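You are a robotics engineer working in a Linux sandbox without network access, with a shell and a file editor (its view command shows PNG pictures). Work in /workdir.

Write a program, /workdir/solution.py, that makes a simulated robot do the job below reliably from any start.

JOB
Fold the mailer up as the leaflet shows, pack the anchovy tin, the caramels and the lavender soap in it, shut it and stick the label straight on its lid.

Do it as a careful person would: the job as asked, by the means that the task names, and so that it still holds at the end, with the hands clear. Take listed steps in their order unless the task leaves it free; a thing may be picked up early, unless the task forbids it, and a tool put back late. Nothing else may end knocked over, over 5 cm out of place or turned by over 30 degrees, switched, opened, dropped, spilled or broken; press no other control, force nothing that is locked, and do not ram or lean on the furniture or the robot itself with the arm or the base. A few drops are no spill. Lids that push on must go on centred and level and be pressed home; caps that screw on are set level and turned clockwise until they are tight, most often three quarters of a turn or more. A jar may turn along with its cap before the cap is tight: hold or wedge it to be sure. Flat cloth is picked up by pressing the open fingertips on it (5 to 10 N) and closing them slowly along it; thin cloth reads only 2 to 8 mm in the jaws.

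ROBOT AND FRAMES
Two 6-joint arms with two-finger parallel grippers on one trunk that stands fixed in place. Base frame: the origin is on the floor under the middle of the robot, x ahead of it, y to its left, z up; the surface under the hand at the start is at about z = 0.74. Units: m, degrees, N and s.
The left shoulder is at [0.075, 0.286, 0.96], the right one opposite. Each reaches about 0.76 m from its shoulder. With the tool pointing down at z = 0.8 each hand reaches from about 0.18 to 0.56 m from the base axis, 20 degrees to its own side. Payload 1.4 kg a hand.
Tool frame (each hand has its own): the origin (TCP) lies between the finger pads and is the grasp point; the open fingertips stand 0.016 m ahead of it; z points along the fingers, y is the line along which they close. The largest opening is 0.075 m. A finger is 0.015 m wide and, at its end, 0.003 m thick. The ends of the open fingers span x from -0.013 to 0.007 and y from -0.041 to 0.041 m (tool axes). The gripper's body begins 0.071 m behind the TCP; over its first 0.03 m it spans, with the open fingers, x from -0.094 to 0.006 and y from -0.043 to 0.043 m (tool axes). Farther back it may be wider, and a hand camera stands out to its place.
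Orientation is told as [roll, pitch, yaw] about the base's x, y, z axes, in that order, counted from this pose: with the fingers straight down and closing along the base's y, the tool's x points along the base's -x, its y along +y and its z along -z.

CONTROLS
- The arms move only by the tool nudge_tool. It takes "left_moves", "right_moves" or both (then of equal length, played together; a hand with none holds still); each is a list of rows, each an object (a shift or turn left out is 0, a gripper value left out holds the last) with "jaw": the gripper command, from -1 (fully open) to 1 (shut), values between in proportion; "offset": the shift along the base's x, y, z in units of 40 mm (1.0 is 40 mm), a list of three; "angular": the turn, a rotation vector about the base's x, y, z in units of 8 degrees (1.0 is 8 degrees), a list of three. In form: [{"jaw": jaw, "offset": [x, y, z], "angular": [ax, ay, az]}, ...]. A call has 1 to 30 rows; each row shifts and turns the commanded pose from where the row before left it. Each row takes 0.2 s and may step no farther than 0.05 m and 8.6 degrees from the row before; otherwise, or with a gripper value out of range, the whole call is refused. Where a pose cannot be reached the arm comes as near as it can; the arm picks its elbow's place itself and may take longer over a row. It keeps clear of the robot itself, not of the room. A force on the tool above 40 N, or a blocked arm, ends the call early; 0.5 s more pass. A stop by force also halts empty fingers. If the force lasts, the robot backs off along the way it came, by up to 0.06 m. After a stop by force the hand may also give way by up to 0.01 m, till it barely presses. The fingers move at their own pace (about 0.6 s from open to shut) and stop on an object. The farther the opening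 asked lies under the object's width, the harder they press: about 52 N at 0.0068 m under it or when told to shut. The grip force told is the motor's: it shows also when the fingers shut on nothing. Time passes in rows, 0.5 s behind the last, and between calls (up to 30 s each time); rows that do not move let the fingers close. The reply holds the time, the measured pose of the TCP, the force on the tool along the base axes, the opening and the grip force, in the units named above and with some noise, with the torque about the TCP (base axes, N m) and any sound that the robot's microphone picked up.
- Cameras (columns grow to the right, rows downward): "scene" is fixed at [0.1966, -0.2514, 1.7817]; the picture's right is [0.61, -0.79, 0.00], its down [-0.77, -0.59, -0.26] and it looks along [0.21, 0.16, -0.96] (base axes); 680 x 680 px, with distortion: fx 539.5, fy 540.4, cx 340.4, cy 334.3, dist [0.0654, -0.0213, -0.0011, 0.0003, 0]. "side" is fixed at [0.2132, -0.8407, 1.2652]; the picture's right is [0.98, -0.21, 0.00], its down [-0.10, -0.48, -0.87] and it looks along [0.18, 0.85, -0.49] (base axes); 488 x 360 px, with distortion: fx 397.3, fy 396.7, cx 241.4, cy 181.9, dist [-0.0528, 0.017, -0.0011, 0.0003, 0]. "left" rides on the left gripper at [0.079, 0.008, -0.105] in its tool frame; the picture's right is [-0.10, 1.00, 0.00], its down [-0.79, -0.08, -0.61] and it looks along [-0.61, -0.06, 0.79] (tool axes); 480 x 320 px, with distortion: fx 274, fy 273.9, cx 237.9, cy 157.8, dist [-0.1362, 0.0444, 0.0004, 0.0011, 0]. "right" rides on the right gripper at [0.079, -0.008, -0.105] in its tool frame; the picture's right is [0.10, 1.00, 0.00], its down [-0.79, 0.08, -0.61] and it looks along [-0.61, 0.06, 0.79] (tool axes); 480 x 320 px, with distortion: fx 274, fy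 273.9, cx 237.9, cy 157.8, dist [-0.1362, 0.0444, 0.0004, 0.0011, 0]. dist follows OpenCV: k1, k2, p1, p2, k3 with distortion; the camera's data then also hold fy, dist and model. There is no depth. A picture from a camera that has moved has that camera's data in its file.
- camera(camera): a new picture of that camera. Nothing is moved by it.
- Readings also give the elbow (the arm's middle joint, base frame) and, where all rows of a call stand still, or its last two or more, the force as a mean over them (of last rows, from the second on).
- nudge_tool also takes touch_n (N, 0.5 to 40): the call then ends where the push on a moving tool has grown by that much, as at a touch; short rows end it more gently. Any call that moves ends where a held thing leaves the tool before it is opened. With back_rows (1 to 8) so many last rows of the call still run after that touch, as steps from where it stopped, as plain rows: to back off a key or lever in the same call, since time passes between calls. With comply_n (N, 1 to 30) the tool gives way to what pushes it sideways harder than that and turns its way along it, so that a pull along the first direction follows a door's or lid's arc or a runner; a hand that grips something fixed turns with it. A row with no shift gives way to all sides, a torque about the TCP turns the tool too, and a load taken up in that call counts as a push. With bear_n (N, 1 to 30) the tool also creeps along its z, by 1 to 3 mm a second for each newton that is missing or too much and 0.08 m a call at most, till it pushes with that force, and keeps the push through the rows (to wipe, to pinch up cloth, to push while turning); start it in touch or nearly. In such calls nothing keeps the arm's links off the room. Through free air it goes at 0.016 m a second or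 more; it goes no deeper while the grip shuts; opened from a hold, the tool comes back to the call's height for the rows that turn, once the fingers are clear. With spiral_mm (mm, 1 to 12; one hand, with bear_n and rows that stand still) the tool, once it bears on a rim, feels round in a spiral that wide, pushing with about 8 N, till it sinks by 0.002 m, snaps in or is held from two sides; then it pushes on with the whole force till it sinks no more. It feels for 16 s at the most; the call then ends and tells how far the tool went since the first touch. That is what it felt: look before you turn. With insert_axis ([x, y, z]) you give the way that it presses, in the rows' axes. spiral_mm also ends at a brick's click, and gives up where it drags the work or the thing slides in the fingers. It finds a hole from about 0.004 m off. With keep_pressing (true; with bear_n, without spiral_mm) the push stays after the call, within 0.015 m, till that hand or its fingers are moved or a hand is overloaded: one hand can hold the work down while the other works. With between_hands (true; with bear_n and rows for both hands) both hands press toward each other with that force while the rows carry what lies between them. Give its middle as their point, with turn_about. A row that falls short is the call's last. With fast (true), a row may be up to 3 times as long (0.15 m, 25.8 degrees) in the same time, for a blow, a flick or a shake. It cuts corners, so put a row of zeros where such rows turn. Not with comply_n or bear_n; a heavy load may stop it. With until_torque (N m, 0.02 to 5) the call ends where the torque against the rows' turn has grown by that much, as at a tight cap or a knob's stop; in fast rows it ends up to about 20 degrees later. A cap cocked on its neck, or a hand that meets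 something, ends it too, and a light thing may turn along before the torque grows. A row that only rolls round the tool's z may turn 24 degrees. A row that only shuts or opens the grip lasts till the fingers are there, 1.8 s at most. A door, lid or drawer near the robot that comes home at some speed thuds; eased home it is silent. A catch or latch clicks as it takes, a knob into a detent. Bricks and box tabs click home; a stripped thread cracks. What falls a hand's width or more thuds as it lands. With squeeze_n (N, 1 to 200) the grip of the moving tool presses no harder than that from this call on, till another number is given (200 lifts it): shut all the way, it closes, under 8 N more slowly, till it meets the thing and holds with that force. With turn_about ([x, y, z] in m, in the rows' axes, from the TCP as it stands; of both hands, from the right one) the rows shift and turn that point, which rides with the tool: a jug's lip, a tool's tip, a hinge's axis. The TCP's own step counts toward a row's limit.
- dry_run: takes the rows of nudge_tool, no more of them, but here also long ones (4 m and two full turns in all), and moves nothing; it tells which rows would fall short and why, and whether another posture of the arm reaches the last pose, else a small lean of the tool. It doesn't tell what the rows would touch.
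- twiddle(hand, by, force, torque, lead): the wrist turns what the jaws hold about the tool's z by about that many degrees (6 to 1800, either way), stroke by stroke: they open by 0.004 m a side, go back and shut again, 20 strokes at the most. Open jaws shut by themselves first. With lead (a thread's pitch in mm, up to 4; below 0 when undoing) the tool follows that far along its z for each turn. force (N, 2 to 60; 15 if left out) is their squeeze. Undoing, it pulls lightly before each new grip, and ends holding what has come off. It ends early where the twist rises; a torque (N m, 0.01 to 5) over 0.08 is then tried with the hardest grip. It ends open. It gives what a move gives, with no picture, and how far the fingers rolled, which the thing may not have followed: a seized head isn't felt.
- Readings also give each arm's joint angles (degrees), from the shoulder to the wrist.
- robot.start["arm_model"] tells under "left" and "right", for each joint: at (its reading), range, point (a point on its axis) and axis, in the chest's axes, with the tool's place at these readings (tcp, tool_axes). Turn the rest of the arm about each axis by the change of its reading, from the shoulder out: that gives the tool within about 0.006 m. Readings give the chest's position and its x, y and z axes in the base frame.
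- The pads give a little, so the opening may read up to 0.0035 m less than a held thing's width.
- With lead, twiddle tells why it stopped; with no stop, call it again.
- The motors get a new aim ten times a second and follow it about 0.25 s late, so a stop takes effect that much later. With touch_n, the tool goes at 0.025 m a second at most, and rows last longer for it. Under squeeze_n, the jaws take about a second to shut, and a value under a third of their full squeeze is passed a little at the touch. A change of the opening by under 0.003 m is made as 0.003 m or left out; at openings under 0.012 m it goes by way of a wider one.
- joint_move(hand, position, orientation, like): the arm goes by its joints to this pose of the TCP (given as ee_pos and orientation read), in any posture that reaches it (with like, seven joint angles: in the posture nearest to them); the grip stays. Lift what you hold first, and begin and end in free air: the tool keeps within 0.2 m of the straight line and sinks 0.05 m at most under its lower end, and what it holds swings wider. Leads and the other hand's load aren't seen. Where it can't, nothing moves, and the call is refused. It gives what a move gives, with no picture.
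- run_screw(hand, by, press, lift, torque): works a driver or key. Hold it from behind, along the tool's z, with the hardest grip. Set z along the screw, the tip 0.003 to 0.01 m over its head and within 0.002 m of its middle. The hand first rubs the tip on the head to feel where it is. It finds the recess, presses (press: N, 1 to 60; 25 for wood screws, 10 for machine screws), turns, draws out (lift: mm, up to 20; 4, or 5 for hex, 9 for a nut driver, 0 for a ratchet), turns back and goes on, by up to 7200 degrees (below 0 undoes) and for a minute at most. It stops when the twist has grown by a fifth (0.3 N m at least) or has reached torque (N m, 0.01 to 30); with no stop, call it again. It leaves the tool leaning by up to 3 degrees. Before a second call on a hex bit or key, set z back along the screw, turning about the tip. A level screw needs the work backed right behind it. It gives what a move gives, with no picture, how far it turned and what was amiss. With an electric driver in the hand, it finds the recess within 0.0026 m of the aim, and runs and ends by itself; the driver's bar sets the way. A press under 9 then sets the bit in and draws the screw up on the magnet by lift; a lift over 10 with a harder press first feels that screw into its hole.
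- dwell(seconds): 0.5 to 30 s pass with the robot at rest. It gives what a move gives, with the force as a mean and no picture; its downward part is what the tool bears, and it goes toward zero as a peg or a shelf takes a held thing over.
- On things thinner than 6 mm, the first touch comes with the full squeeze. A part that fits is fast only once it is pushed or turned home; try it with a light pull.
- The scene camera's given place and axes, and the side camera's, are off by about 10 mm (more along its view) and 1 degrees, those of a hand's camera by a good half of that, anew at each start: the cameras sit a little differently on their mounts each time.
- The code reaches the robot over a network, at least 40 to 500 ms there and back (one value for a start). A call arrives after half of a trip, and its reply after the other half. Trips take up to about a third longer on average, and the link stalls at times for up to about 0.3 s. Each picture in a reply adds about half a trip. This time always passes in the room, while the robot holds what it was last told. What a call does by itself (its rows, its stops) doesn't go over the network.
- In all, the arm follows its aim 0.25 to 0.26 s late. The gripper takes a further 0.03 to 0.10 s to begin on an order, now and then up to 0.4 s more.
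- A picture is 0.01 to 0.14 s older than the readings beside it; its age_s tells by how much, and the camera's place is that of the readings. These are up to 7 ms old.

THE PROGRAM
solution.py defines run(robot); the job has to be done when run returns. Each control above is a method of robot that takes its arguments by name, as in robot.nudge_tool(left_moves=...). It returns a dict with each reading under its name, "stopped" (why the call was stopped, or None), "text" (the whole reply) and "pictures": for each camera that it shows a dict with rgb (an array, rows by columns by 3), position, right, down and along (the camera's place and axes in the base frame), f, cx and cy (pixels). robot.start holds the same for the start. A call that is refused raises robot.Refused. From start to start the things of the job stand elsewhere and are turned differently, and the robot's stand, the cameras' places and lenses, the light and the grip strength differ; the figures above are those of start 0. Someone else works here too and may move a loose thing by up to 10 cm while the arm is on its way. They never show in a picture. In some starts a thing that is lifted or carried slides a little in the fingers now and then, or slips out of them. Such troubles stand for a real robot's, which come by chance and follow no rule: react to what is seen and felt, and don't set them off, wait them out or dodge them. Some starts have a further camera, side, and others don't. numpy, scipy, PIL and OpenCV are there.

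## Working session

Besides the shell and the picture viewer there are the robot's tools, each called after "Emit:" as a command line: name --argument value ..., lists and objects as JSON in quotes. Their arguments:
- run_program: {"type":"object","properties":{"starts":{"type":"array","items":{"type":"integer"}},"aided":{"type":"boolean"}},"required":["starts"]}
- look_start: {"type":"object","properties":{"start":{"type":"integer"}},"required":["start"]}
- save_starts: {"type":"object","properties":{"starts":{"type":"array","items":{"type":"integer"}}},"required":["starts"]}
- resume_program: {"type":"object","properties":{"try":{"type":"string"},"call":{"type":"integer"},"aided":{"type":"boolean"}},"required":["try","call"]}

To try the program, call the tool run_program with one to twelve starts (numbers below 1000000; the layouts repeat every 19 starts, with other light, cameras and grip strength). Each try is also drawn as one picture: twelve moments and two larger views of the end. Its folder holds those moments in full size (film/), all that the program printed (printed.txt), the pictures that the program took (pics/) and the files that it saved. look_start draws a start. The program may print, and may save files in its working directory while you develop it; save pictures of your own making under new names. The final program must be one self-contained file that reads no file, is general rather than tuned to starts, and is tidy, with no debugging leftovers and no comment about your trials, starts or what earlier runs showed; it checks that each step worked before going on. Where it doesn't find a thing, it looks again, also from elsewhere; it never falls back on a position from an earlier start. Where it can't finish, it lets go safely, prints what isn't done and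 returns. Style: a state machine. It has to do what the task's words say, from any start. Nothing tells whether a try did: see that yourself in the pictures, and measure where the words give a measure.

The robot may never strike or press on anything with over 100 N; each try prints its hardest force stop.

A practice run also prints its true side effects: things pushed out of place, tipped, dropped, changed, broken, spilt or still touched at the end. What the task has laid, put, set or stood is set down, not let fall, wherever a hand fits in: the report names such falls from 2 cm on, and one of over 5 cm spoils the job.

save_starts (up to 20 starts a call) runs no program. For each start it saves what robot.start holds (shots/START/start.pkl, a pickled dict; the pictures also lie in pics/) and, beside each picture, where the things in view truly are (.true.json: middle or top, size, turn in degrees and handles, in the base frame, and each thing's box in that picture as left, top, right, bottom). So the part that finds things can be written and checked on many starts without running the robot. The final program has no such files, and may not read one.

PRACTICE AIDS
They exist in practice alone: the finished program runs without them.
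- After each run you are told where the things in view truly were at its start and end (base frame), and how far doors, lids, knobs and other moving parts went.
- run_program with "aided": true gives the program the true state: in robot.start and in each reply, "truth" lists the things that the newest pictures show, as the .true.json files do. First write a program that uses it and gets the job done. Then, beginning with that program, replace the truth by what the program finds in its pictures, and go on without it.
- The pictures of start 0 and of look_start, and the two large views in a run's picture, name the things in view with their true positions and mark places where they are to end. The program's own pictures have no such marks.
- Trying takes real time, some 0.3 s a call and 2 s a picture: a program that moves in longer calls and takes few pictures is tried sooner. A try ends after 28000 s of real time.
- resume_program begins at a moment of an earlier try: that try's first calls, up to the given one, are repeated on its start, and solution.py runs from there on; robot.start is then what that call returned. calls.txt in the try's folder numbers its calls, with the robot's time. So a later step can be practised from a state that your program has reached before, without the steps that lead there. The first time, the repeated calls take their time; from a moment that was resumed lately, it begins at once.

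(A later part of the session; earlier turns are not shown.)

```bash
cd /workdir; cat src/e_fold.py
```

```text
# ---------------------------------------------------------------- folding

def pad(R, facing, opening=0.075):
    """The inner corner of that fingertip whose pad faces the given way."""
    return SPINE - np.array([0, opening / 2, 0]) * np.sign(R[:, 1] @ facing)


def behind_edge(T, edge, R, tip, depth):
    """The tool pose in which a finger lies against an edge of the panel T and reaches behind it."""
    along = R[:, 2] - max(0.0, R[:, 2] @ T[:3, 2]) * T[:3, 2]
    return tip_at(place(T, edge) + depth * unit(along), R, tip)


FLANK = np.array([-0.016, 0, 0.004])  # a point on the fingers' slanting edge


class Folder(Worker):
    """The moves that fold the mailer up. The hand that is named works; the other holds."""

    def __init__(self, hands):
        super().__init__(hands)
        self.locked, self.folds = set(), {}

    def hold(self, hand, x, y, R, force=20.0, height=0.1, raised=0.0):
        """Press the mailer down with the shut fingers, at a spot that may be raised by so much till then."""
        self.approach(hand, tip_at([x, y, 0.015 + raised], R), height, SHUT)
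        self.go(hand, tip_at([x, y, CARD], R), step=0.005, push=-3 * UP)
        self.press(hand, -force * UP)

    def hold_strip(self, hand):
        self.hold(hand, -0.008, SIDE[hand] * 0.142, sided(hand, 30, 4, -33), 22)

    def let_go(self, hand, height=0.1):
        """Ease the push, and draw the fingers back along their length."""
        self.press(hand, -2 * UP)
        here = self.hands[hand].pose
        back = -here[:3, 2] / max(0.5, -here[2, 2])
        self.hands.go(hand, shifted(here, 0.012 * UP), step=0.006)
        self.hands.go(hand, shifted(here, 0.012 * UP + (height - 0.012) * back))

    def reach_edge(self, hand, edge, inward, R, force):
        """Set an open finger on the table beside a flat panel and push its pad against the cut edge.

        Gives the height at which the fingertip reads there.
        """
        arm = self.hands[hand]
        arm.contact = tip = pad(R, inward)
        for down in (3.0, 4.5, 6.0):
            self.go(hand, tip_at(edge - 0.011 * inward + 0.008 * UP, R, tip), step=0.008, rest=1, free=True)
            self.go(hand, tip_at(edge - 0.008 * inward, R, tip), step=0.003, push=-3 * UP, rest=1)
            ground = np.clip(place(arm.pose, tip)[2] - TABLE, -0.004, 0.005)
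            self.trace("down", hand, tip)
            self.go(hand, tip_at(edge + ground * UP, R, tip), step=0.002, push=(2 + down / 2) * inward - down * UP)
            self.press(hand, force * inward - down * UP)
            self.trace("edge", hand, tip)
            if place(arm.pose, tip)[2] - TABLE < ground + 0.0006:
                break
            self.press(hand, -1.0 * UP)
        self.press(hand, force * inward + 0.5 * UP)
        return ground

    def swing(self, hand, crease, goal, station, force=0.0, most=10.0, step=6.0, gain=150.0, rows=3):
        """Turn a crease to an angle; station(angle) gives the pose, the way the panel moves and a further push.

        The push that the crease needs is found on the way, from how far the fingertip trails, and is given
        back; None tells that the finger has slipped off the edge against which it pushed.
        """
        arm, start = self.hands[hand], self.angles[crease]
        marks = np.linspace(start, goal, int(abs(goal - start) / step) + 2)
        for last, mark in zip(marks, marks[1:]):
            poses, normals, pushes = zip(*[station(a) for a in np.linspace(last, mark, rows + 1)[1:]])
            self.angles[crease] = mark
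            for _ in range(3):
                self.follow({hand: poses}, pushes={hand: [p + force * n for p, n in zip(pushes, normals)]})
                miss = (place(arm.goal, arm.contact) - place(arm.pose, arm.contact)) @ self.box[:3, :3]
                self.trace(f"swing {mark:.0f} force {force:.1f}", hand, arm.contact)
                if length(pushes[-1]) > 5 and miss @ unit(pushes[-1]) < -0.022:
                    return None
                lag = miss @ normals[-1]
                spent, force = force >= most, np.clip(force + gain * lag, 0.0, most)
                if lag < 0.006 or spent or not gain:
                    break
                poses, normals, pushes = poses[-1:] * 2, normals[-1:] * 2, pushes[-1:] * 2
        return force

    def set_crease(self, hand, crease, station, force, seconds=8.0):
        """Hold a fold till it has set, and ease it back to where it will rest."""
        fold = self.folds[crease] = self.angles[crease]
        self.hands.call("dwell", seconds=seconds)
        self.trace("held", hand, self.hands[hand].contact)
        rest = 0.62 * (fold - 5)
        angles = np.linspace(fold, rest - 4, int((fold - rest) / 6) + 2)[1:]
        poses, normals, _ = zip(*[station(a) for a in angles])
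        self.angles[crease] = rest
        self.follow({hand: poses}, pushes={hand: [n * force * max(0.0, (a - rest) / (fold - rest) - 0.3) for a, n in zip(angles, normals)]})

    def pry(self, hand, crease, station, lift, step):
        """Lift a flat panel by the grip of a pad on its cut edge, so far that it stays a little raised."""
        self.swing(hand, crease, step / 2, station, 0.5, gain=0, rows=4)
        if self.swing(hand, crease, lift, station, 1.5, most=3, step=step, gain=50, rows=4) is not None:
            self.hands.call("dwell", seconds=3)
            self.swing(hand, crease, 10, station, 0.0, gain=0, step=2 * step, rows=5)

    def leave(self, hand, away, distance=0.04):
        """Move off a panel, and back along the fingers."""
        arm = self.hands[hand]
        off = shifted(arm.goal, self.box[:3, :3] @ away)
        self.hands.go(hand, off, shifted(off, -distance * off[:3, 2]), step=0.015)
        arm.contact = TIP

    # ------------------------------------------------------------ front and back

    def crease_walls(self, hand):
        """Crease the back wall by lifting all that lies before it, and the front wall on the way down."""
        s, helper = SIDE[hand], OTHER[hand]
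        edge, ground = np.array([-0.1208, s * 0.036, 0.0]), 0.0

        def lifted(a):
            return inverse(folded({"back": a})["back"])

        def prying(a):
            T, R = lifted(a), sided(hand, -97, 5, -15)
            return tip_at(place(T, edge) + ground * UP, R, pad(R, AHEAD)), T[:3, 2], 8 * T[:3, 0]

        def resting(a):
            T, R = lifted(a), sided(hand, -92, 24, -24)
            return behind_edge(T, edge, R, pad(R, AHEAD), 0.018), T[:3, 2], T[:3, 0] * np.interp(a, [20, 50], [2.5, 0])

        def on_floor(a):
            return tip_at(place(lifted(a), [0.015, -s * 0.02, CARD + 0.001]), sided(helper, np.interp(a, [10, 35], [-20, -65]), 0, -32))

        bent = self.angles["back"]
        self.approach(hand, shifted(prying(0)[0] if bent < 3 else resting(bent)[0], [-0.012 - 0.0003 * bent, 0, 0.03]), 0.06, OPEN)
        self.hold(helper, 0.092, -s * 0.02, sided(helper, -72, -5, -40), 20, 0.08, 0.0008 * bent * (self.sight.root == "floor"))
        self.sight.root = "back"
        for lift in (38, 42, 44):
            if self.angles["back"] < 3:
                ground = self.reach_edge(hand, edge, AHEAD, prying(0)[0][:3, :3], 8)
                self.pry(hand, "back", prying, lift, 7)
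                self.leave(hand, -0.012 * AHEAD, 0.0)
                self.check({("back",): (0, 24)})
        self.expect(self.angles["back"] > 5, "the front edge of the blank didn't come up")
        first = self.angles["back"] = max(self.angles["back"] - 1, 7)
        self.go(hand, shifted(resting(first)[0], [-0.02, 0, 0]), step=0.01, rest=1, free=True)
        self.hands[hand].contact = pad(resting(first)[0][:3, :3], AHEAD)
        self.go(hand, resting(first)[0], step=0.004, push=resting(first)[2])
        self.press(helper, -14 * UP)
        force = self.swing(hand, "back", 72, resting, 1.0, most=3, step=8, gain=50, rows=4)
        self.set_crease(hand, "back", resting, force, 6)

        rest = self.angles["back"]
        self.let_go(helper, 0.06)
        self.go(helper, shifted(on_floor(rest), 0.02 * UP), on_floor(rest), step=0.015, rest=1)
        down = np.linspace(rest, 7, 12)
        self.follow({helper: [on_floor(a) for a in down], hand: [resting(a - 1)[0] for a in down]})
        self.trace("tipped", hand, self.hands[hand].contact)
        self.sight.root, self.angles["front"] = "floor", 20.0
        station = self.front_station(hand, 0.036, 3.0, 0.075)
        pose, normal, push = station(20)
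        self.follow({helper: line(on_floor(7), on_floor(0), 0.0012), hand: [pose] * 5}, pushes={helper: -22 * UP, hand: push + 2 * normal})
        self.trace("pressed", hand, self.hands[hand].contact)
        self.swing(hand, "front", 40, station, 2.5, most=8, step=5, gain=150)
        self.press(helper, -15 * UP)
        force = self.swing(hand, "front", 70, station, 2.5, most=5, step=8, gain=100)
        self.set_crease(hand, "front", station, force, 5)
        self.leave(hand, -0.008 * AHEAD, 0.03)
        self.let_go(helper, 0.08)

    @staticmethod
    def front_station(hand, y, along, opening):
        def station(a):
            T = folded({"front": a})["front"]
            R = sided(hand, np.interp(a, [70, 150], [-92, -102]), np.interp(a, [60, 110, 150], [24, 12, 17]), -22)
            edge = [np.interp(a, [110, 150], [-0.1208, -0.114]), SIDE[hand] * y, 0]
            return behind_edge(T, edge, R, pad(R, AHEAD, opening), 0.015), T[:3, 2], T[:3, 0] * np.interp(a, [25, 55], [along, 0])
        return station

    def overfold_front(self, hand, fold):
        """Push the front wall far over, so that it springs back to upright."""
        helper, station = OTHER[hand], self.front_station(hand, 0.06, 1.5, 0.04)
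        self.hold(helper, 0.018, SIDE[helper] * 0.083, sided(helper, 90, 5, -40), 18)
        self.approach(hand, shifted(station(self.angles["front"])[0], [-0.012, 0, 0]), 0.09, jaws_at(0.04))
        self.hands[hand].contact = pad(station(0)[0][:3, :3], AHEAD, 0.04)
        force = self.swing(hand, "front", fold, station, 1.0, most=5, step=10, gain=100)
        self.set_crease(hand, "front", station, force)
        self.leave(hand, -0.012 * AHEAD)
        self.let_go(helper, 0.08)

    def overfold_back(self, hand, fold):
        """Push the back wall over by a wing of the lid, and farther on by the foot of the lid."""
        s, helper = SIDE[hand], OTHER[hand]

        def station(a):
            T = folded({**self.angles, "back": a})["lid"]
            R = sided(hand, 30, np.interp(a, [45, 80], [16, 3]), np.interp(a, [60, 110], [-58, -45]))
            return behind_edge(T, [0.185, s * 0.14, 0], R, SPINE, np.interp(a, [35, 60, 102, 130], [0.016, 0.025, 0.03, 0.08])), T[:3, 2], np.zeros(3)

        if fold < 110:
            self.hold(helper, -0.025, -s * 0.045, sided(helper, -90, 16, -28), 15)
        else:
            self.hold_strip(helper)
        self.approach(hand, shifted(station(self.angles["back"] - 6)[0], s * 0.045 * LEFT), 0.05, SHUT)
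        self.go(hand, station(self.angles["back"] - 6)[0], step=0.015, rest=1, free=True)
        self.trace("behind", hand, SPINE)
        self.hands[hand].contact = SPINE
        force = self.swing(hand, "back", fold, station, 0.5, most=5, step=8, gain=80)
        self.set_crease(hand, "back", station, force)
        self.go(hand, tip_at(place(station(self.angles["back"] - 6)[0], TIP) + s * 0.05 * LEFT, sided(hand, 30, 16, -50)))
        self.hands[hand].contact = TIP
        self.let_go(helper, 0.08)

    # ------------------------------------------------------------ ears

    def fold_ear(self, hand, end, fold):
        """Push an ear round low down, where the push hardly moves its wall."""
        s, ear, helper = SIDE[hand], f"{hand} {end} ear", OTHER[hand]
        x, swings = {"front": (-0.075, [(58, 20, -13), (60, 16, -18), (50, 16, -17)]),
                     "back": (0.075, [(40, -12, -30), (52, 12, -31), (62, 20, -29)])}[end]

        def station(a):
            T = folded({**self.angles, ear: a})[ear]
            R = sided(hand, *[np.interp(a, [0, 70, 145], k) for k in zip(*swings)])
            return tip_at(place(T, [x, s * 0.138, -0.005]), R), T[:3, 2], np.zeros(3)

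        self.hold_strip(helper)
        self.approach(hand, shifted(station(self.angles[ear] - 18)[0], [0, 0.04 * s, 0.02]), 0.05, SHUT)
        self.go(hand, station(self.angles[ear] - 18)[0], step=0.012, rest=1, free=True)
        force = self.swing(hand, ear, fold, station, 0.7, most=3, step=10, gain=80)
        self.set_crease(hand, ear, station, min(force, 1.2))
        self.leave(hand, -0.012 * station(self.angles[ear])[1], 0.08)
        self.let_go(helper)

    # ------------------------------------------------------------ sides

    def bend_side(self, hand, outer, roll):
        """Take a side strip to be bent so; gives the pose of its inner wall."""
        self.angles.update({hand + " outer": outer, hand + " top": roll / 2, hand + " inner": roll / 2})
        return folded(self.angles)[hand + " inner"]

    def strip_end(self, hand):
        """How high the end of a side strip stands."""
        return place(folded(self.angles)[hand + " inner"], [0, SIDE[hand] * 0.227, 0])[2]

    def pry_side(self, hand):
        """Lift the end of a flat strip by its cut edge, far enough for it to stay a little raised."""
        s, ground = SIDE[hand], 0.0
        edge, inward, R = np.array([-0.014, s * 0.227, 0.0]), -s * LEFT, sided(hand, 4, 21, -5)

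        def prying(a):
            end = place(self.bend_side(hand, 1, 2 * a), edge)
            chord = unit(np.array([edge[0], s * 0.0983, 0]) - end)
            return tip_at(end + ground * UP, R, pad(R, inward)), s * np.cross(chord, AHEAD), chord * np.interp(a, [15, 25], [9, 7])

        self.approach(hand, shifted(prying(0)[0], -0.012 * inward + 0.03 * UP), 0.06, OPEN)
        ground = self.reach_edge(hand, edge, inward, R, 9)
        self.angles[hand + " inner"] = 0.0
        self.pry(hand, hand + " inner", prying, 22, 4.5)
        self.leave(hand, -0.015 * inward, 0.0)
        self.check({(hand + " top", hand + " inner"): (0, 22)})

    def raise_side(self, hand):
        """Get a finger under the raised end of a strip, pinch it, and crease its outer wall."""
        s, arm, helper = SIDE[hand], self.hands[hand], OTHER[hand]
        edge, inward, opening = np.array([-0.005, s * 0.227, 0.0]), -s * LEFT, 0.05

        def under(k):
            T = self.bend_side(hand, outer + k * (18 - outer), roll + k * (24 - roll))
            R = sided(hand, 0, 15, np.interp(k, [0, 1], [-32, -42]))
            depth = min(0.03, (place(T, edge)[2] - 0.003) / -R[2, 2])
            return behind_edge(T, edge, R, pad(R, inward, opening), depth), T[:3, 2], -s * T[:3, 1]

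        def pinched(*bends):
            T = self.bend_side(hand, *bends)
            return tip_at(place(T, [-0.002, s * 0.197, CARD / 2]), T[:3, :3] @ rx(-s * 90) @ aim(0, 20, 0))

        self.hold(helper, 0.025, -s * 0.032, sided(helper, -99, 22, -27), 24)
        for _ in range(3):
            if self.strip_end(hand) < 0.011:
                self.pry_side(hand)
        self.expect(self.strip_end(hand) >= 0.011, f"the end of the {hand} strip didn't come up")
        outer, roll = self.angles[hand + " outer"], self.angles[hand + " top"] + self.angles[hand + " inner"]
        first = under(0)[0]
        if length(place(self.box @ first, TIP) - arm.tip) > 0.07:
            self.approach(hand, shifted(first, -0.025 * inward + 0.02 * UP), 0.06, jaws_at(opening))
        self.go(hand, shifted(first, -0.025 * inward + 0.002 * UP), step=0.01, jaw=jaws_at(opening), rest=1, free=True)
        arm.contact = pad(first[:3, :3], inward, opening)
        self.go(hand, first, step=0.005, push=1.5 * inward)
        self.trace("under", hand, arm.contact)
        for k in (0.33, 0.66, 1.0):
            pose, normal, push = under(k)
            self.go(hand, pose, step=0.006, push=push + 1.2 * normal)
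        arm.contact = TIP
        self.go(hand, pinched(25, 27), step=0.004, jaw=SHUT, squeeze_n=20, rest=4)
        self.trace(f"pinched {arm.opening}", hand)
        for stops in (np.linspace((25, 27), (55, 16), 8), np.linspace((55, 16), (86, 8), 8)):
            self.follow({hand: [pinched(*a) for a in stops[1:]]}, pushes={hand: 1.5 * inward})
        self.hands.call("dwell", seconds=6)
        self.trace("held", hand)
        self.follow({hand: [pinched(*a) for a in np.linspace((86, 8), (50, 16), 8)[1:]]})
        self.hands.grip(hand, jaws_at(0.03), squeeze_n=200)
        self.leave(hand, np.zeros(3), 0.05)
        self.let_go(helper)

    def draw_ears(self, hand, twist):
        """Lay the open fingers across two ears and close them: that pulls the front and the back upright."""
        s, R = SIDE[hand], rz(-SIDE[hand] * twist) @ sided(hand, 90, 0, -46)
        heights, openings = np.linspace(0.063, 0.053, 11), np.linspace(0.066, 0.032, 11)
        over = [tip_at([-0.002, s * 0.101, z], R, FLANK) for z in heights]
        self.approach(hand, shifted(over[0], 0.012 * UP), 0.10, jaws_at(openings[0]))
        self.hands[hand].contact = FLANK
        self.go(hand, over[0], step=0.004, push=-2 * UP)
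        self.press(hand, -7 * UP)
        self.follow({hand: over[1:]}, {hand: jaws_at(openings[1:])}, {hand: -12 * UP}, rest=2)
        self.trace("drawn", hand, FLANK)

    @staticmethod
    def on_side(hand, x, twist):
        """The pose in which the shut fingers lie on top of a finished side."""
        return tip_at([x, SIDE[hand] * 0.092, 0.067], rz(-SIDE[hand] * twist) @ sided(hand, 90, 0, -43), FLANK)

    def press_side(self, hand, twist, force=25.0, x=-0.004):
        self.approach(hand, shifted(self.on_side(hand, x, twist), 0.013 * UP), 0.10, SHUT)
        self.hands[hand].contact = FLANK
        self.go(hand, self.on_side(hand, x, twist), step=0.004, push=-2 * UP)
        self.press(hand, -force * UP, 10)
        self.trace("home", hand, FLANK)

    def lift_off(self, hand):
        """Take the fingers off the top of a side."""
        self.press(hand, -2 * UP, 4)
        self.hands.go(hand, shifted(self.hands[hand].goal, 0.03 * UP), step=0.008)
        self.hands[hand].contact = TIP

    def roll_side(self, hand, twist):
        """One open finger turns the inner wall over while the other backs the outer wall."""
        s, helper = SIDE[hand], OTHER[hand]
        # For each stop: the place of each fingertip outward and up (mm), and the push outward and up (N).
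        stops = [[172, 64, 211, 25, 0, 0], [150, 76, 189, 37, -0.7, 0.3], [122, 85, 161, 46, -1.2, 0.1],
                 [92, 85, 131, 46, -2.2, -1.2], [84, 81, 121, 44, -2.4, -2.6], [77, 75, 113, 42, -1.5, -3.6],
                 [70, 59, 102, 36, 0, -3.6], [65, 43, 101, 33, 0, -3], [66, 31, 101, 27, 0, -3], [73, 24, 101, 23, 0, -2]]

        def station(stop):
            lead, trail = np.array([[-8, s * stop[0], stop[1]], [-8, s * stop[2], stop[3]]]) / 1000
            R = rx(-s * np.degrees(np.arctan2(stop[1] - stop[3], stop[2] - stop[0]))) @ aim(0, 24, 0)
            return tip_at((lead + trail) / 2, R), jaws_at(min(0.075, length(lead - trail))), [0, s * stop[4], stop[5]]

        if helper in self.locked:
            self.press_side(helper, twist)
        else:
            self.draw_ears(helper, twist)
        first = station(stops[0])[0]
        self.approach(hand, shifted(first, [0, s * 0.035, 0.02]), 0.05, OPEN)
        self.go(hand, first, rest=1, free=True)
        self.hands.heard = ""
        for last, stop in zip(stops, stops[1:]):
            poses, jaws, pushes = zip(*[station(k) for k in np.linspace(last, stop, 5)[1:]])
            self.follow({hand: poses}, {hand: jaws}, {hand: pushes}, squeeze_n=25)
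            self.trace(f"rolled {stop[:4]} {self.hands[hand].opening}", hand)
        self.bend_side(hand, 90, 176)
        self.lock_side(hand)
        if "click" in self.hands.heard:
            self.locked.add(hand)
            self.press_side(hand, 10)
            self.lift_off(hand)
        self.lift_off(helper)

    def lock_side(self, hand):
        """Pinch the double wall lightly and let the pads slide down it: that draws the tabs into their slots."""
        arm = self.hands[hand]

        def astride(z):
            return tip_at([-0.008, SIDE[hand] * 0.095, z], aim(0, 24, 0))

        self.go(hand, astride(0.031), step=0.0012, jaw=SHUT, rest=2, squeeze_n=200)
        self.trace(f"pinched {arm.opening}", hand)
        for squeeze in (10, 13, 8):
            self.hands.grip(hand, jaws_at(0.018), squeeze_n=200)
            if "click" in self.hands.heard:
                break
            self.go(hand, astride(0.031), step=0.004, rest=1)
            self.hands.grip(hand, SHUT, squeeze_n=squeeze)
            self.trace(f"pinched {arm.opening}", hand)
            for push, z in zip((8, 13, 17, 20, 23, 26, 29), np.linspace(0.031, 0.013, 7)):
                self.go(hand, astride(z), step=0.002, push=-push * UP, rest=1)
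                self.trace(f"slid {push} {arm.opening}", hand)
                if "click" in self.hands.heard or arm.tip[2] < TABLE + 0.012:
                    break
            self.go(hand, astride(arm.tip[2] - TABLE), rest=2)
        self.hands.grip(hand, jaws_at(0.035), squeeze_n=200)
        self.go(hand, shifted(astride(0.085), [-0.012, -SIDE[hand] * 0.003, 0]))
```

```bash
cd /workdir; cat src/b_mailer.py src/c_room.py src/z_job.py
```

```text
# ---------------------------------------------------------------- the things
# The mailer's own frame: origin under the middle of the floor panel, x toward the lid, y to the left, z up.

CARD = 0.0028
UP = np.array([0.0, 0.0, 1.0])


def mirrored(half):
    return half + [(x, -y) for x, y in half[::-1]]


def cut_blank():
    """Each panel as (parent, point on its crease, direction away from the crease, outline on the flat blank)."""
    notch = [(-120.8 + 11 * np.cos(a), 11 * np.sin(a)) for a in np.radians([22, 56, 90])]
    tuck = [(236.8, 81.5), (274, 81.5), (286, 77), (292.8, 62)]
    ear = [(61, 95), (61, 148), (103.5, 148), (117.8, 122.5), (119, 95)]
    wing = [(124, 87.5), (128, 100), (136.8, 112), (173.5, 140), (210.5, 140), (229.5, 87.5)]
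    panels = {
        "floor": (None, (0, 0), (1, 0), mirrored([(-59, 98.3), (59, 98.3)])),
        "front": ("floor", (-59, 0), (-1, 0), mirrored(notch + [(-120.8, 95), (-59, 95)])),
        "back": ("floor", (59, 0), (1, 0), mirrored([(59, 95), (122.2, 95)])),
        "lid": ("back", (122.2, 0), (1, 0), mirrored([(122.2, 87.5), (236.8, 87.5)])),
        "tuck": ("lid", (236.8, 0), (1, 0), mirrored(tuck)),
    }
    for hand, s in SIDE.items():
        sided = {
            "front ear": ("front", 95, [(-x, y) for x, y in ear]),
            "back ear": ("back", 95, ear),
            "wing": ("lid", 87.5, wing),
            "outer": ("floor", 98.3, [(-59.8, 98.3), (-59.8, 161.3), (59.8, 161.3), (59.8, 98.3)]),
            "top": (hand + " outer", 161.3, [(-56, 161.3), (-56, 168.2), (56, 168.2), (56, 161.3)]),
            "inner": (hand + " top", 168.2, [(-56, 168.2), (-53, 227), (53, 227), (56, 168.2)]),
        }
        for name, (parent, crease, outline) in sided.items():
            panels[f"{hand} {name}"] = (parent, (0, s * crease), (0, s), [(x, s * y) for x, y in outline])
    return {name: (parent, np.r_[np.array(point) / 1000, CARD / 2], np.r_[out, 0.0], np.array(outline) / 1000)
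            for name, (parent, point, out, outline) in panels.items()}


PANELS = cut_blank()


def folded(angles):
    """For each panel, the pose that takes points of the flat blank to their folded place."""
    poses = {None: np.eye(4)}
    for name, (parent, point, out, _) in PANELS.items():
        R = turn(np.array([out[1], -out[0], 0]) * np.radians(angles.get(name, 0.0)))
        poses[name] = poses[parent] @ frame(point - R @ point, R)
    return poses


def hinges(panel):
    """The creases between a panel and the floor."""
    return [] if panel == "floor" else [panel] + hinges(PANELS[panel][0])


def rectangle(length, width):
    return np.array([(1, 1), (-1, 1), (-1, -1), (1, -1)]) * [length / 2, width / 2]


CREASES = [name for name in PANELS if name != "floor"]
GOODS = {
    "anchovy tin": {"size": (0.092, 0.048, 0.018), "hand": "left", "bed": 0.054, "lean": 10},
    "caramels": {"size": (0.085, 0.042, 0.018), "hand": "left", "bed": -0.057, "lean": -10},
    "lavender soap": {"size": (0.062, 0.040, 0.018), "hand": "right", "bed": -0.003, "lean": 0},
}
LABEL = rectangle(0.092, 0.091)  # in the feeder's frame, whose x points from the label's free end into the feeder
FEEDER, FEEDER_TOP = rectangle(0.118, 0.12) + [0.036, 0], 0.075
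LEAFLET = frame(R=ry(-59))  # the sheet, in the frame of the middle of its lower edge


# ---------------------------------------------------------------- keeping clear

def arm_balls():
    """Balls that cover an arm: link, place, radius and which way the ball goes with the jaws."""
    balls = [(0, x, 0, 0.007, 0.05, 0) for x in (-0.2, -0.165, -0.125, -0.085, -0.045)]
    balls += [(0, -0.25, 0, -0.044, 0.066, 0), (1, -0.036, 0, 0.027, 0.047, 0), (1, 0.07, 0, -0.067, 0.031, 0),
              (1, 0.103, 0, -0.069, 0.025, 0), (1, 0.045, 0, -0.03, 0.035, 0), (1, 0.03, 0, -0.04, 0.03, 0), (1, 0.04, 0, -0.074, 0.033, 0),
              (2, 0, 0, -0.03, 0.03, 0), (3, -0.044, 0, -0.14, 0.031, 0), (3, -0.044, 0, -0.11, 0.031, 0),
              (3, 0.088, 0, -0.115, 0.025, 0), (3, 0.04, 0, -0.125, 0.012, 0)]
    pairs = [(1, 0, 0.012, 0, 0.033, 0), (3, -0.1, 0.034, -0.099, 0.013, 0), (3, -0.085, 0.035, -0.105, 0.016, 0),
             (3, -0.044, 0.04, -0.1, 0.014, 0)]
    pairs += [(3, x, y, -0.086, 0.015, 0) for x in (-0.08, -0.056, -0.032, -0.009) for y in (0.01, 0.029)]
    for z, thick in ((-0.06, 0.024), (-0.045, 0.017), (-0.03, 0.011), (-0.018, 0.008), (-0.008, 0.006), (0.002, 0.0045), (0.01, 0.0035)):
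        r = max(thick / 2, 0.003)
        back = np.interp(z, [-0.058, -0.03, 0.016], [-0.094, -0.047, -0.005]) + 1.3 * r
        count = int((0.007 - back) / max(1.5 * r, 0.008)) + 2
        pairs += [(3, x, thick - r, z, r, 1) for x in np.linspace(0.007 - r, min(back, 0.007 - r), count)]
    return np.array(balls + pairs + [(k, x, -y, z, r, -j) for k, x, y, z, r, j in pairs])


BALLS = arm_balls()
RADII = BALLS[:, 4]


def balls_at(arm, q, opening, balls=BALLS):
    """The middles of an arm's balls; q and the opening may be stacks."""
    T, points, axes = arm.chain(q)
    pitch, top, roll = axes[..., 3, :], SIDE[arm.name] * axes[..., 4, :], -SIDE[arm.name] * axes[..., 5, :]
    fore = unit(points[..., 3, :] - points[..., 2, :])
    fore = fore * np.cos(0.24) + np.cross(pitch, fore) * np.sin(0.24)
    links = [np.stack([fore, pitch, np.cross(fore, pitch), points[..., 3, :]], -2),
             np.stack([top, pitch, np.cross(top, pitch), points[..., 3, :]], -2),
             np.stack([top, np.cross(roll, top), roll, points[..., 5, :]], -2), np.swapaxes(T[..., :3, :], -1, -2)]
    local = np.c_[balls[:, 1:4], np.ones(len(balls))]
    middles = np.empty(q.shape[:-1] + (len(balls), 3))
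    for k, link in enumerate(links):
        middles[..., balls[:, 0] == k, :] = local[balls[:, 0] == k] @ link
    return middles + balls[:, 5:6] * (np.asarray(opening)[..., None] / 2 * T[..., :3, 1])[..., None, :]


class Slab:
    """A convex outline with a thickness, standing on the x-y plane of a pose."""

    def __init__(self, pose, outline, thickness):
        outline = cv2.convexHull(np.float32(outline))[:, 0].astype(float)
        sides = unit(np.roll(outline, -1, 0) - outline)
        normals = np.c_[sides[:, 1], -sides[:, 0]]
        normals = np.vstack([normals, unit(normals + np.roll(normals, 1, 0))])
        planes = np.c_[normals, 0 * normals[:, 0], -(normals * np.vstack([outline, outline])).sum(1)]
        self.planes = np.vstack([[0, 0, 1, -thickness / 2], planes]) @ inverse(pose)
        self.half = thickness / 2

    def distance(self, points):
        """How far points lie outside the slab; below zero inside it."""
        off = self.planes[:, :3] @ points.reshape(-1, 3).T + self.planes[:, 3:]
        beside, above = off[1:].max(0), abs(off[0]) - self.half
        outside = np.hypot(np.maximum(beside, 0), np.maximum(above, 0))
        return (outside + np.minimum(np.maximum(beside, above), 0)).reshape(points.shape[:-1])


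def off_robot(points):
    """How far points lie from the robot's trunk and shoulders."""
    x, y, z = np.moveaxis(points, -1, 0)
    ahead, above = x - 0.16, abs(z - 0.8275) - 0.0375
    trunk = np.hypot(np.maximum(ahead, 0), np.maximum(above, 0)) + np.minimum(np.maximum(ahead, above), 0)
    return np.minimum(trunk, np.sqrt((x - 0.065) ** 2 + (abs(y) - 0.3) ** 2 + np.maximum(z - 0.96, 0) ** 2) - 0.055)


def between(balls, radii, others, other_radii):
    """The least room between two sets of balls, or stacks of sets."""
    squares = (balls ** 2).sum(-1)[..., None] + (others ** 2).sum(-1)[..., None, :] - 2 * balls @ np.swapaxes(others, -1, -2)
    return (np.sqrt(np.maximum(squares, 0)) - radii[:, None] - other_radii).min((-1, -2))


class Router:
    """Finds ways for one arm between slabs, the table, the robot and the other arm."""

    def __init__(self, hands, hand, slabs, opening, load=None):
        self.arm, self.slabs, self.opening, self.load = hands[hand], slabs, opening, load
        other = hands[OTHER[hand]]
        self.other = balls_at(other, other.posture(other.goal), other.opening)

    def room(self, poses):
        """The least room (m) that is left at each pose."""
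        poses = np.asarray(poses)
        q = self.arm.posture(poses)
        balls, radii = balls_at(self.arm, q, self.opening), RADII
        rooms = [self.arm.slack(q), (off_robot(balls) - radii).min(-1) - 0.008,
                 between(balls, radii, self.other, radii) - 0.008,
                 (balls[..., 2] - radii + np.where(BALLS[:, 5] == 0, -0.004, 0.03)).min(-1) - TABLE]
        if self.load is not None:
            balls, radii = np.concatenate([balls, place(poses, self.load)], -2), np.r_[radii, [0.009] * len(self.load)]
        return np.min(rooms + [(slab.distance(balls) - radii).min(-1) for slab in self.slabs], 0)

    def route(self, goal, margin=0.02):
        """Poses that lead to the goal."""
        start, s = self.arm.goal, SIDE[self.arm.name]
        first, last = self.room([start, goal])
        if last < -0.01:
            raise Trouble(f"the {self.arm.name} hand has no room at {np.round(goal[:3, 3], 3)}")
        ends = np.array([np.r_[place(T, TIP), attitude(T[:3, :3])] for T in (start, goal)])
        home = np.array([0.3, s * 0.28, TABLE + 0.14, 0, 12, 0])
        ways = [[], [np.r_[home[:3], ends[1, 3:]]], [np.r_[home[:3], ends[0, 3:]]], [home], list(ends + [0, 0, 0.05, 0, 0, 0])]
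        chance = np.random.default_rng(0)
        for k in range(200):
            count = 1 if k < 70 else 2
            middles = [ends[0] + (ends[1] - ends[0]) * (j + chance.uniform(0.1, 0.9)) / count for j in range(count)]
            ways.append([m + [-0.02, s * 0.04, 0.04, 0, 5, 0] + chance.normal(0, [0.05, 0.08, 0.04, 30, 12, 12]) for m in middles])
        best, most = None, -0.025
        for way in ways:
            poses = [tip_at(v[:3], aim(*v[3:])) for v in way] + [goal]
            path = np.array([T for A, B in zip([start] + poses, poses) for T in line(A, B, 0.022, 8.0)])
            due = np.minimum(margin, np.minimum(*[room - 0.003 + 0.15 * length(place(path, TIP) - end[:3])
                                                  for room, end in zip((first, last), ends)]))
            spare = (self.room(path) - due).min()
            if spare > most and self.arm.slack(self.arm.posture(path)).min() > min(first, last, 0.002) - 0.002:
                best, most = poses, spare
            if most >= -0.001:
                break
        if best is None:
            raise Trouble(f"the {self.arm.name} hand finds no way to {np.round(goal[:3, 3], 3)}")
        return best


# ---------------------------------------------------------------- the job

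# A step: whether it is done, its moves, the choices of arguments for them, and how far creases may be folded afterwards.
Step = namedtuple("Step", "name done moves ways ranges")
ATTEMPTS, MISHAPS = 5, 30
# For each kind of crease: its first and its greatest fold, the angle to which it should spring back, and the least that will do.
FOLDS = {"back": (150, 160, 86, 74), "front": (152, 160, 86, 74), "ear": (142, 158, 86, 66), "wing": (155, 165, 92, 74),
         "tuck": (105, 125, 55, 38)}


class Job(Planner):
    """The state machine. Each state is a method that gives the next state."""

    def __init__(self, hands):
        super().__init__(hands)
        self.step, self.way, self.attempts, self.mishaps, self.surveyed = None, None, Counter(), 0, False

    def further(self, crease):
        """How far to fold a crease for it to spring back as it should."""
        first, most, aim, _ = FOLDS[crease.split()[-1]]
        last = self.folds.get(crease, 0.0)
        return first if last < first else min(last + max(aim - self.angles[crease], 0.0) / 0.55, most)

    def stays(self, crease, short):
        """Whether a crease is no more than so many degrees short of its angle, or will do and can't be folded farther."""
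        _, most, aim, least = FOLDS[crease.split()[-1]]
        return self.angles[crease] > (least if self.folds.get(crease, 0.0) >= most else aim - short)

    def agenda(self):
        """The steps in their order."""
        a, further, stays, sides = self.angles, self.further, self.stays, ("right", "left")
        begun = bool(self.locked) or max(a[c] for c in CREASES if "ear" in c) > 30
        back = {("back",): (20, 116), ("lid",): (-16, 24), **{(h + " wing",): (-8, 32) for h in HANDS}}
        steps = [Step("crease the front and back walls", min(a["front"], a["back"]) > 24, "crease_walls", [(h,) for h in sides],
                      {("back",): (0, 72), ("front",): (0, 72)}),
                 Step("raise the back wall", a["back"] > 43, "overfold_back", [(h, 105) for h in HANDS], back),
                 Step("stand the back wall up", begun or stays("back", 5), "overfold_back", [(h, further("back")) for h in HANDS], back),
                 Step("stand the front wall up", begun or stays("front", 5), "overfold_front", [(h, further("front")) for h in sides],
                      {("front",): (20, 116)})]
        for hand, end in (("right", "front"), ("left", "front"), ("right", "back"), ("left", "back")):
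            ear = f"{hand} {end} ear"
            steps.append(Step(f"fold the {ear} in", hand in self.locked or stays(ear, 11), "fold_ear",
                              [(hand, end, further(ear))], {(ear,): (-20, 120)}))
        for hand in sides:
            bends = {(hand + " outer",): (0, 96), (hand + " top", hand + " inner"): (0, 30)}
            steps.append(Step(f"raise the {hand} side", a[hand + " outer"] > 35, "raise_side", [(hand,)], bends))
            steps.append(Step(f"roll the {hand} side in", hand in self.locked, "roll_side", [(hand, twist) for twist in (3, 12)], {}))
        steps += [Step(f"pack the {name}", a["lid"] > 60 or self.packed(name), "pack", [(name,)], {}) for name in GOODS]
        for hand in sides:
            wing = hand + " wing"
            steps.append(Step(f"fold the {wing} in", a["lid"] > 60 or stays(wing, 11), "fold_wing", [(hand, further(wing))],
                              {("lid",): (-20, 28), (wing,): (0, 120)}))
        steps.append(Step("crease the tuck flap", a["lid"] > 60 or stays("tuck", 10), "crease_tuck", [(further("tuck"),)],
                          {("lid",): (-20, 28), ("tuck",): (0, 100)}))
        steps.append(Step("shut the lid", a["lid"] > 85, "shut_lid", [(110,)], {("lid",): (0, 96)}))
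        steps.append(Step("stick the label on", "label" in self.sight.heights, "stick_label", [(-15,)], {}))
        return steps

    def stick_label(self, lean):
        if "right" not in self.loads:
            self.peel_label(lean)
        self.lay_label(lean)
        self.dab_label()
        self.sight.suppose("label", self.box @ LABEL_PLACE)

    def withdraw(self, hand):
        """Let go of the card, ease any push, and draw back; a load stays in the jaws."""
        arm = self.hands[hand]
        if hand in self.loads and self.hands.carrying and not self.holding(self.carried):
            self.release(hand, 0.075)
        if length(arm.push) > 0 or length(arm.miss()[:3]) > 0.01:
            self.hands.follow({hand: line(arm.goal, arm.pose, 0.006) + [arm.pose] * 2})
        if hand not in self.loads:
            self.hands.grip(hand, jaws_at(np.clip(arm.opening + 0.012 * (arm.opening > 0.002), 0, 0.075)), squeeze_n=200)
        arm.contact, router = TIP, self.router(hand)
        ways = [shifted(arm.goal, 0.05 * unit(k * UP - arm.goal[:3, 2])) for k in (0, 1, 100)]
        self.hands.go(hand, max(ways, key=lambda T: router.room(line(arm.goal, T, 0.01)).sum()), step=0.012)

    # ------------------------------------------------------------ states

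    def surveying(self):
        self.survey()
        self.surveyed = True
        return "choosing"

    def choosing(self):
        self.step = next((step for step in self.agenda() if not step.done), None)
        if self.step is None:
            return "finishing"
        self.attempts[self.step.name] += 1
        return "arranging" if self.attempts[self.step.name] <= ATTEMPTS else "finishing"

    def arranging(self):
        self.way = self.arrange([step for step in self.agenda() if not step.done], self.way is None)
        return "working"

    def working(self):
        self.trace(f"== {self.step.name} {self.way}")
        getattr(self, self.step.moves)(*self.way)
        return "checking"

    def checking(self):
        for hand in HANDS:
            self.park(hand)
        self.expect(self.check(self.step.ranges, 0.005), "the mailer can't be seen")
        return "choosing"

    def recovering(self):
        """Get the hands clear, and find out how things stand."""
        self.mishaps += 1
        if self.mishaps > MISHAPS:
            return "finishing"
        if not self.surveyed:
            return "surveying"
        for move in (self.withdraw, self.park):
            for hand in sorted(HANDS, key=lambda h: length(self.hands[h].push)):
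                with suppress(Trouble):
                    move(hand)
        if not self.reassess(self.step.ranges):
            self.seek(["mailer"])
        for thing in ["feeder"] * ("right" not in self.loads) + [name for name in GOODS if self.angles["lid"] < 60]:
            if not (self.loads and thing == self.carried or self.locate(thing, 0.003) or self.packed(thing)):
                self.sight.heights.pop(thing, None)
                self.seek([thing])
        return "choosing"

    def finishing(self):
        for hand in HANDS:
            with suppress(Trouble, self.hands.robot.Refused):
                self.rise(hand, 0.1)
                self.park(hand) if self.surveyed else self.stand_aside(hand)
        left = [step.name for step in self.agenda() if not step.done] if self.surveyed else ["find the things"]
        print("Not done: " + "; ".join(left) if left else "The mailer is folded, packed, shut and labelled.")

    def advance(self, state):
        """Go through one state. Gives the next, or None at the end."""
        try:
            return getattr(self, state)()
        except (Trouble, self.hands.robot.Refused) as trouble:
            print(f"While {state}: {trouble}")
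            if isinstance(trouble, Moved) and self.step:
                self.attempts[self.step.name] -= 0.75
            return "recovering"


def run(robot):
    job, state = Job(Hands(robot)), "surveying"
    while state:
        state = job.advance(state)
```

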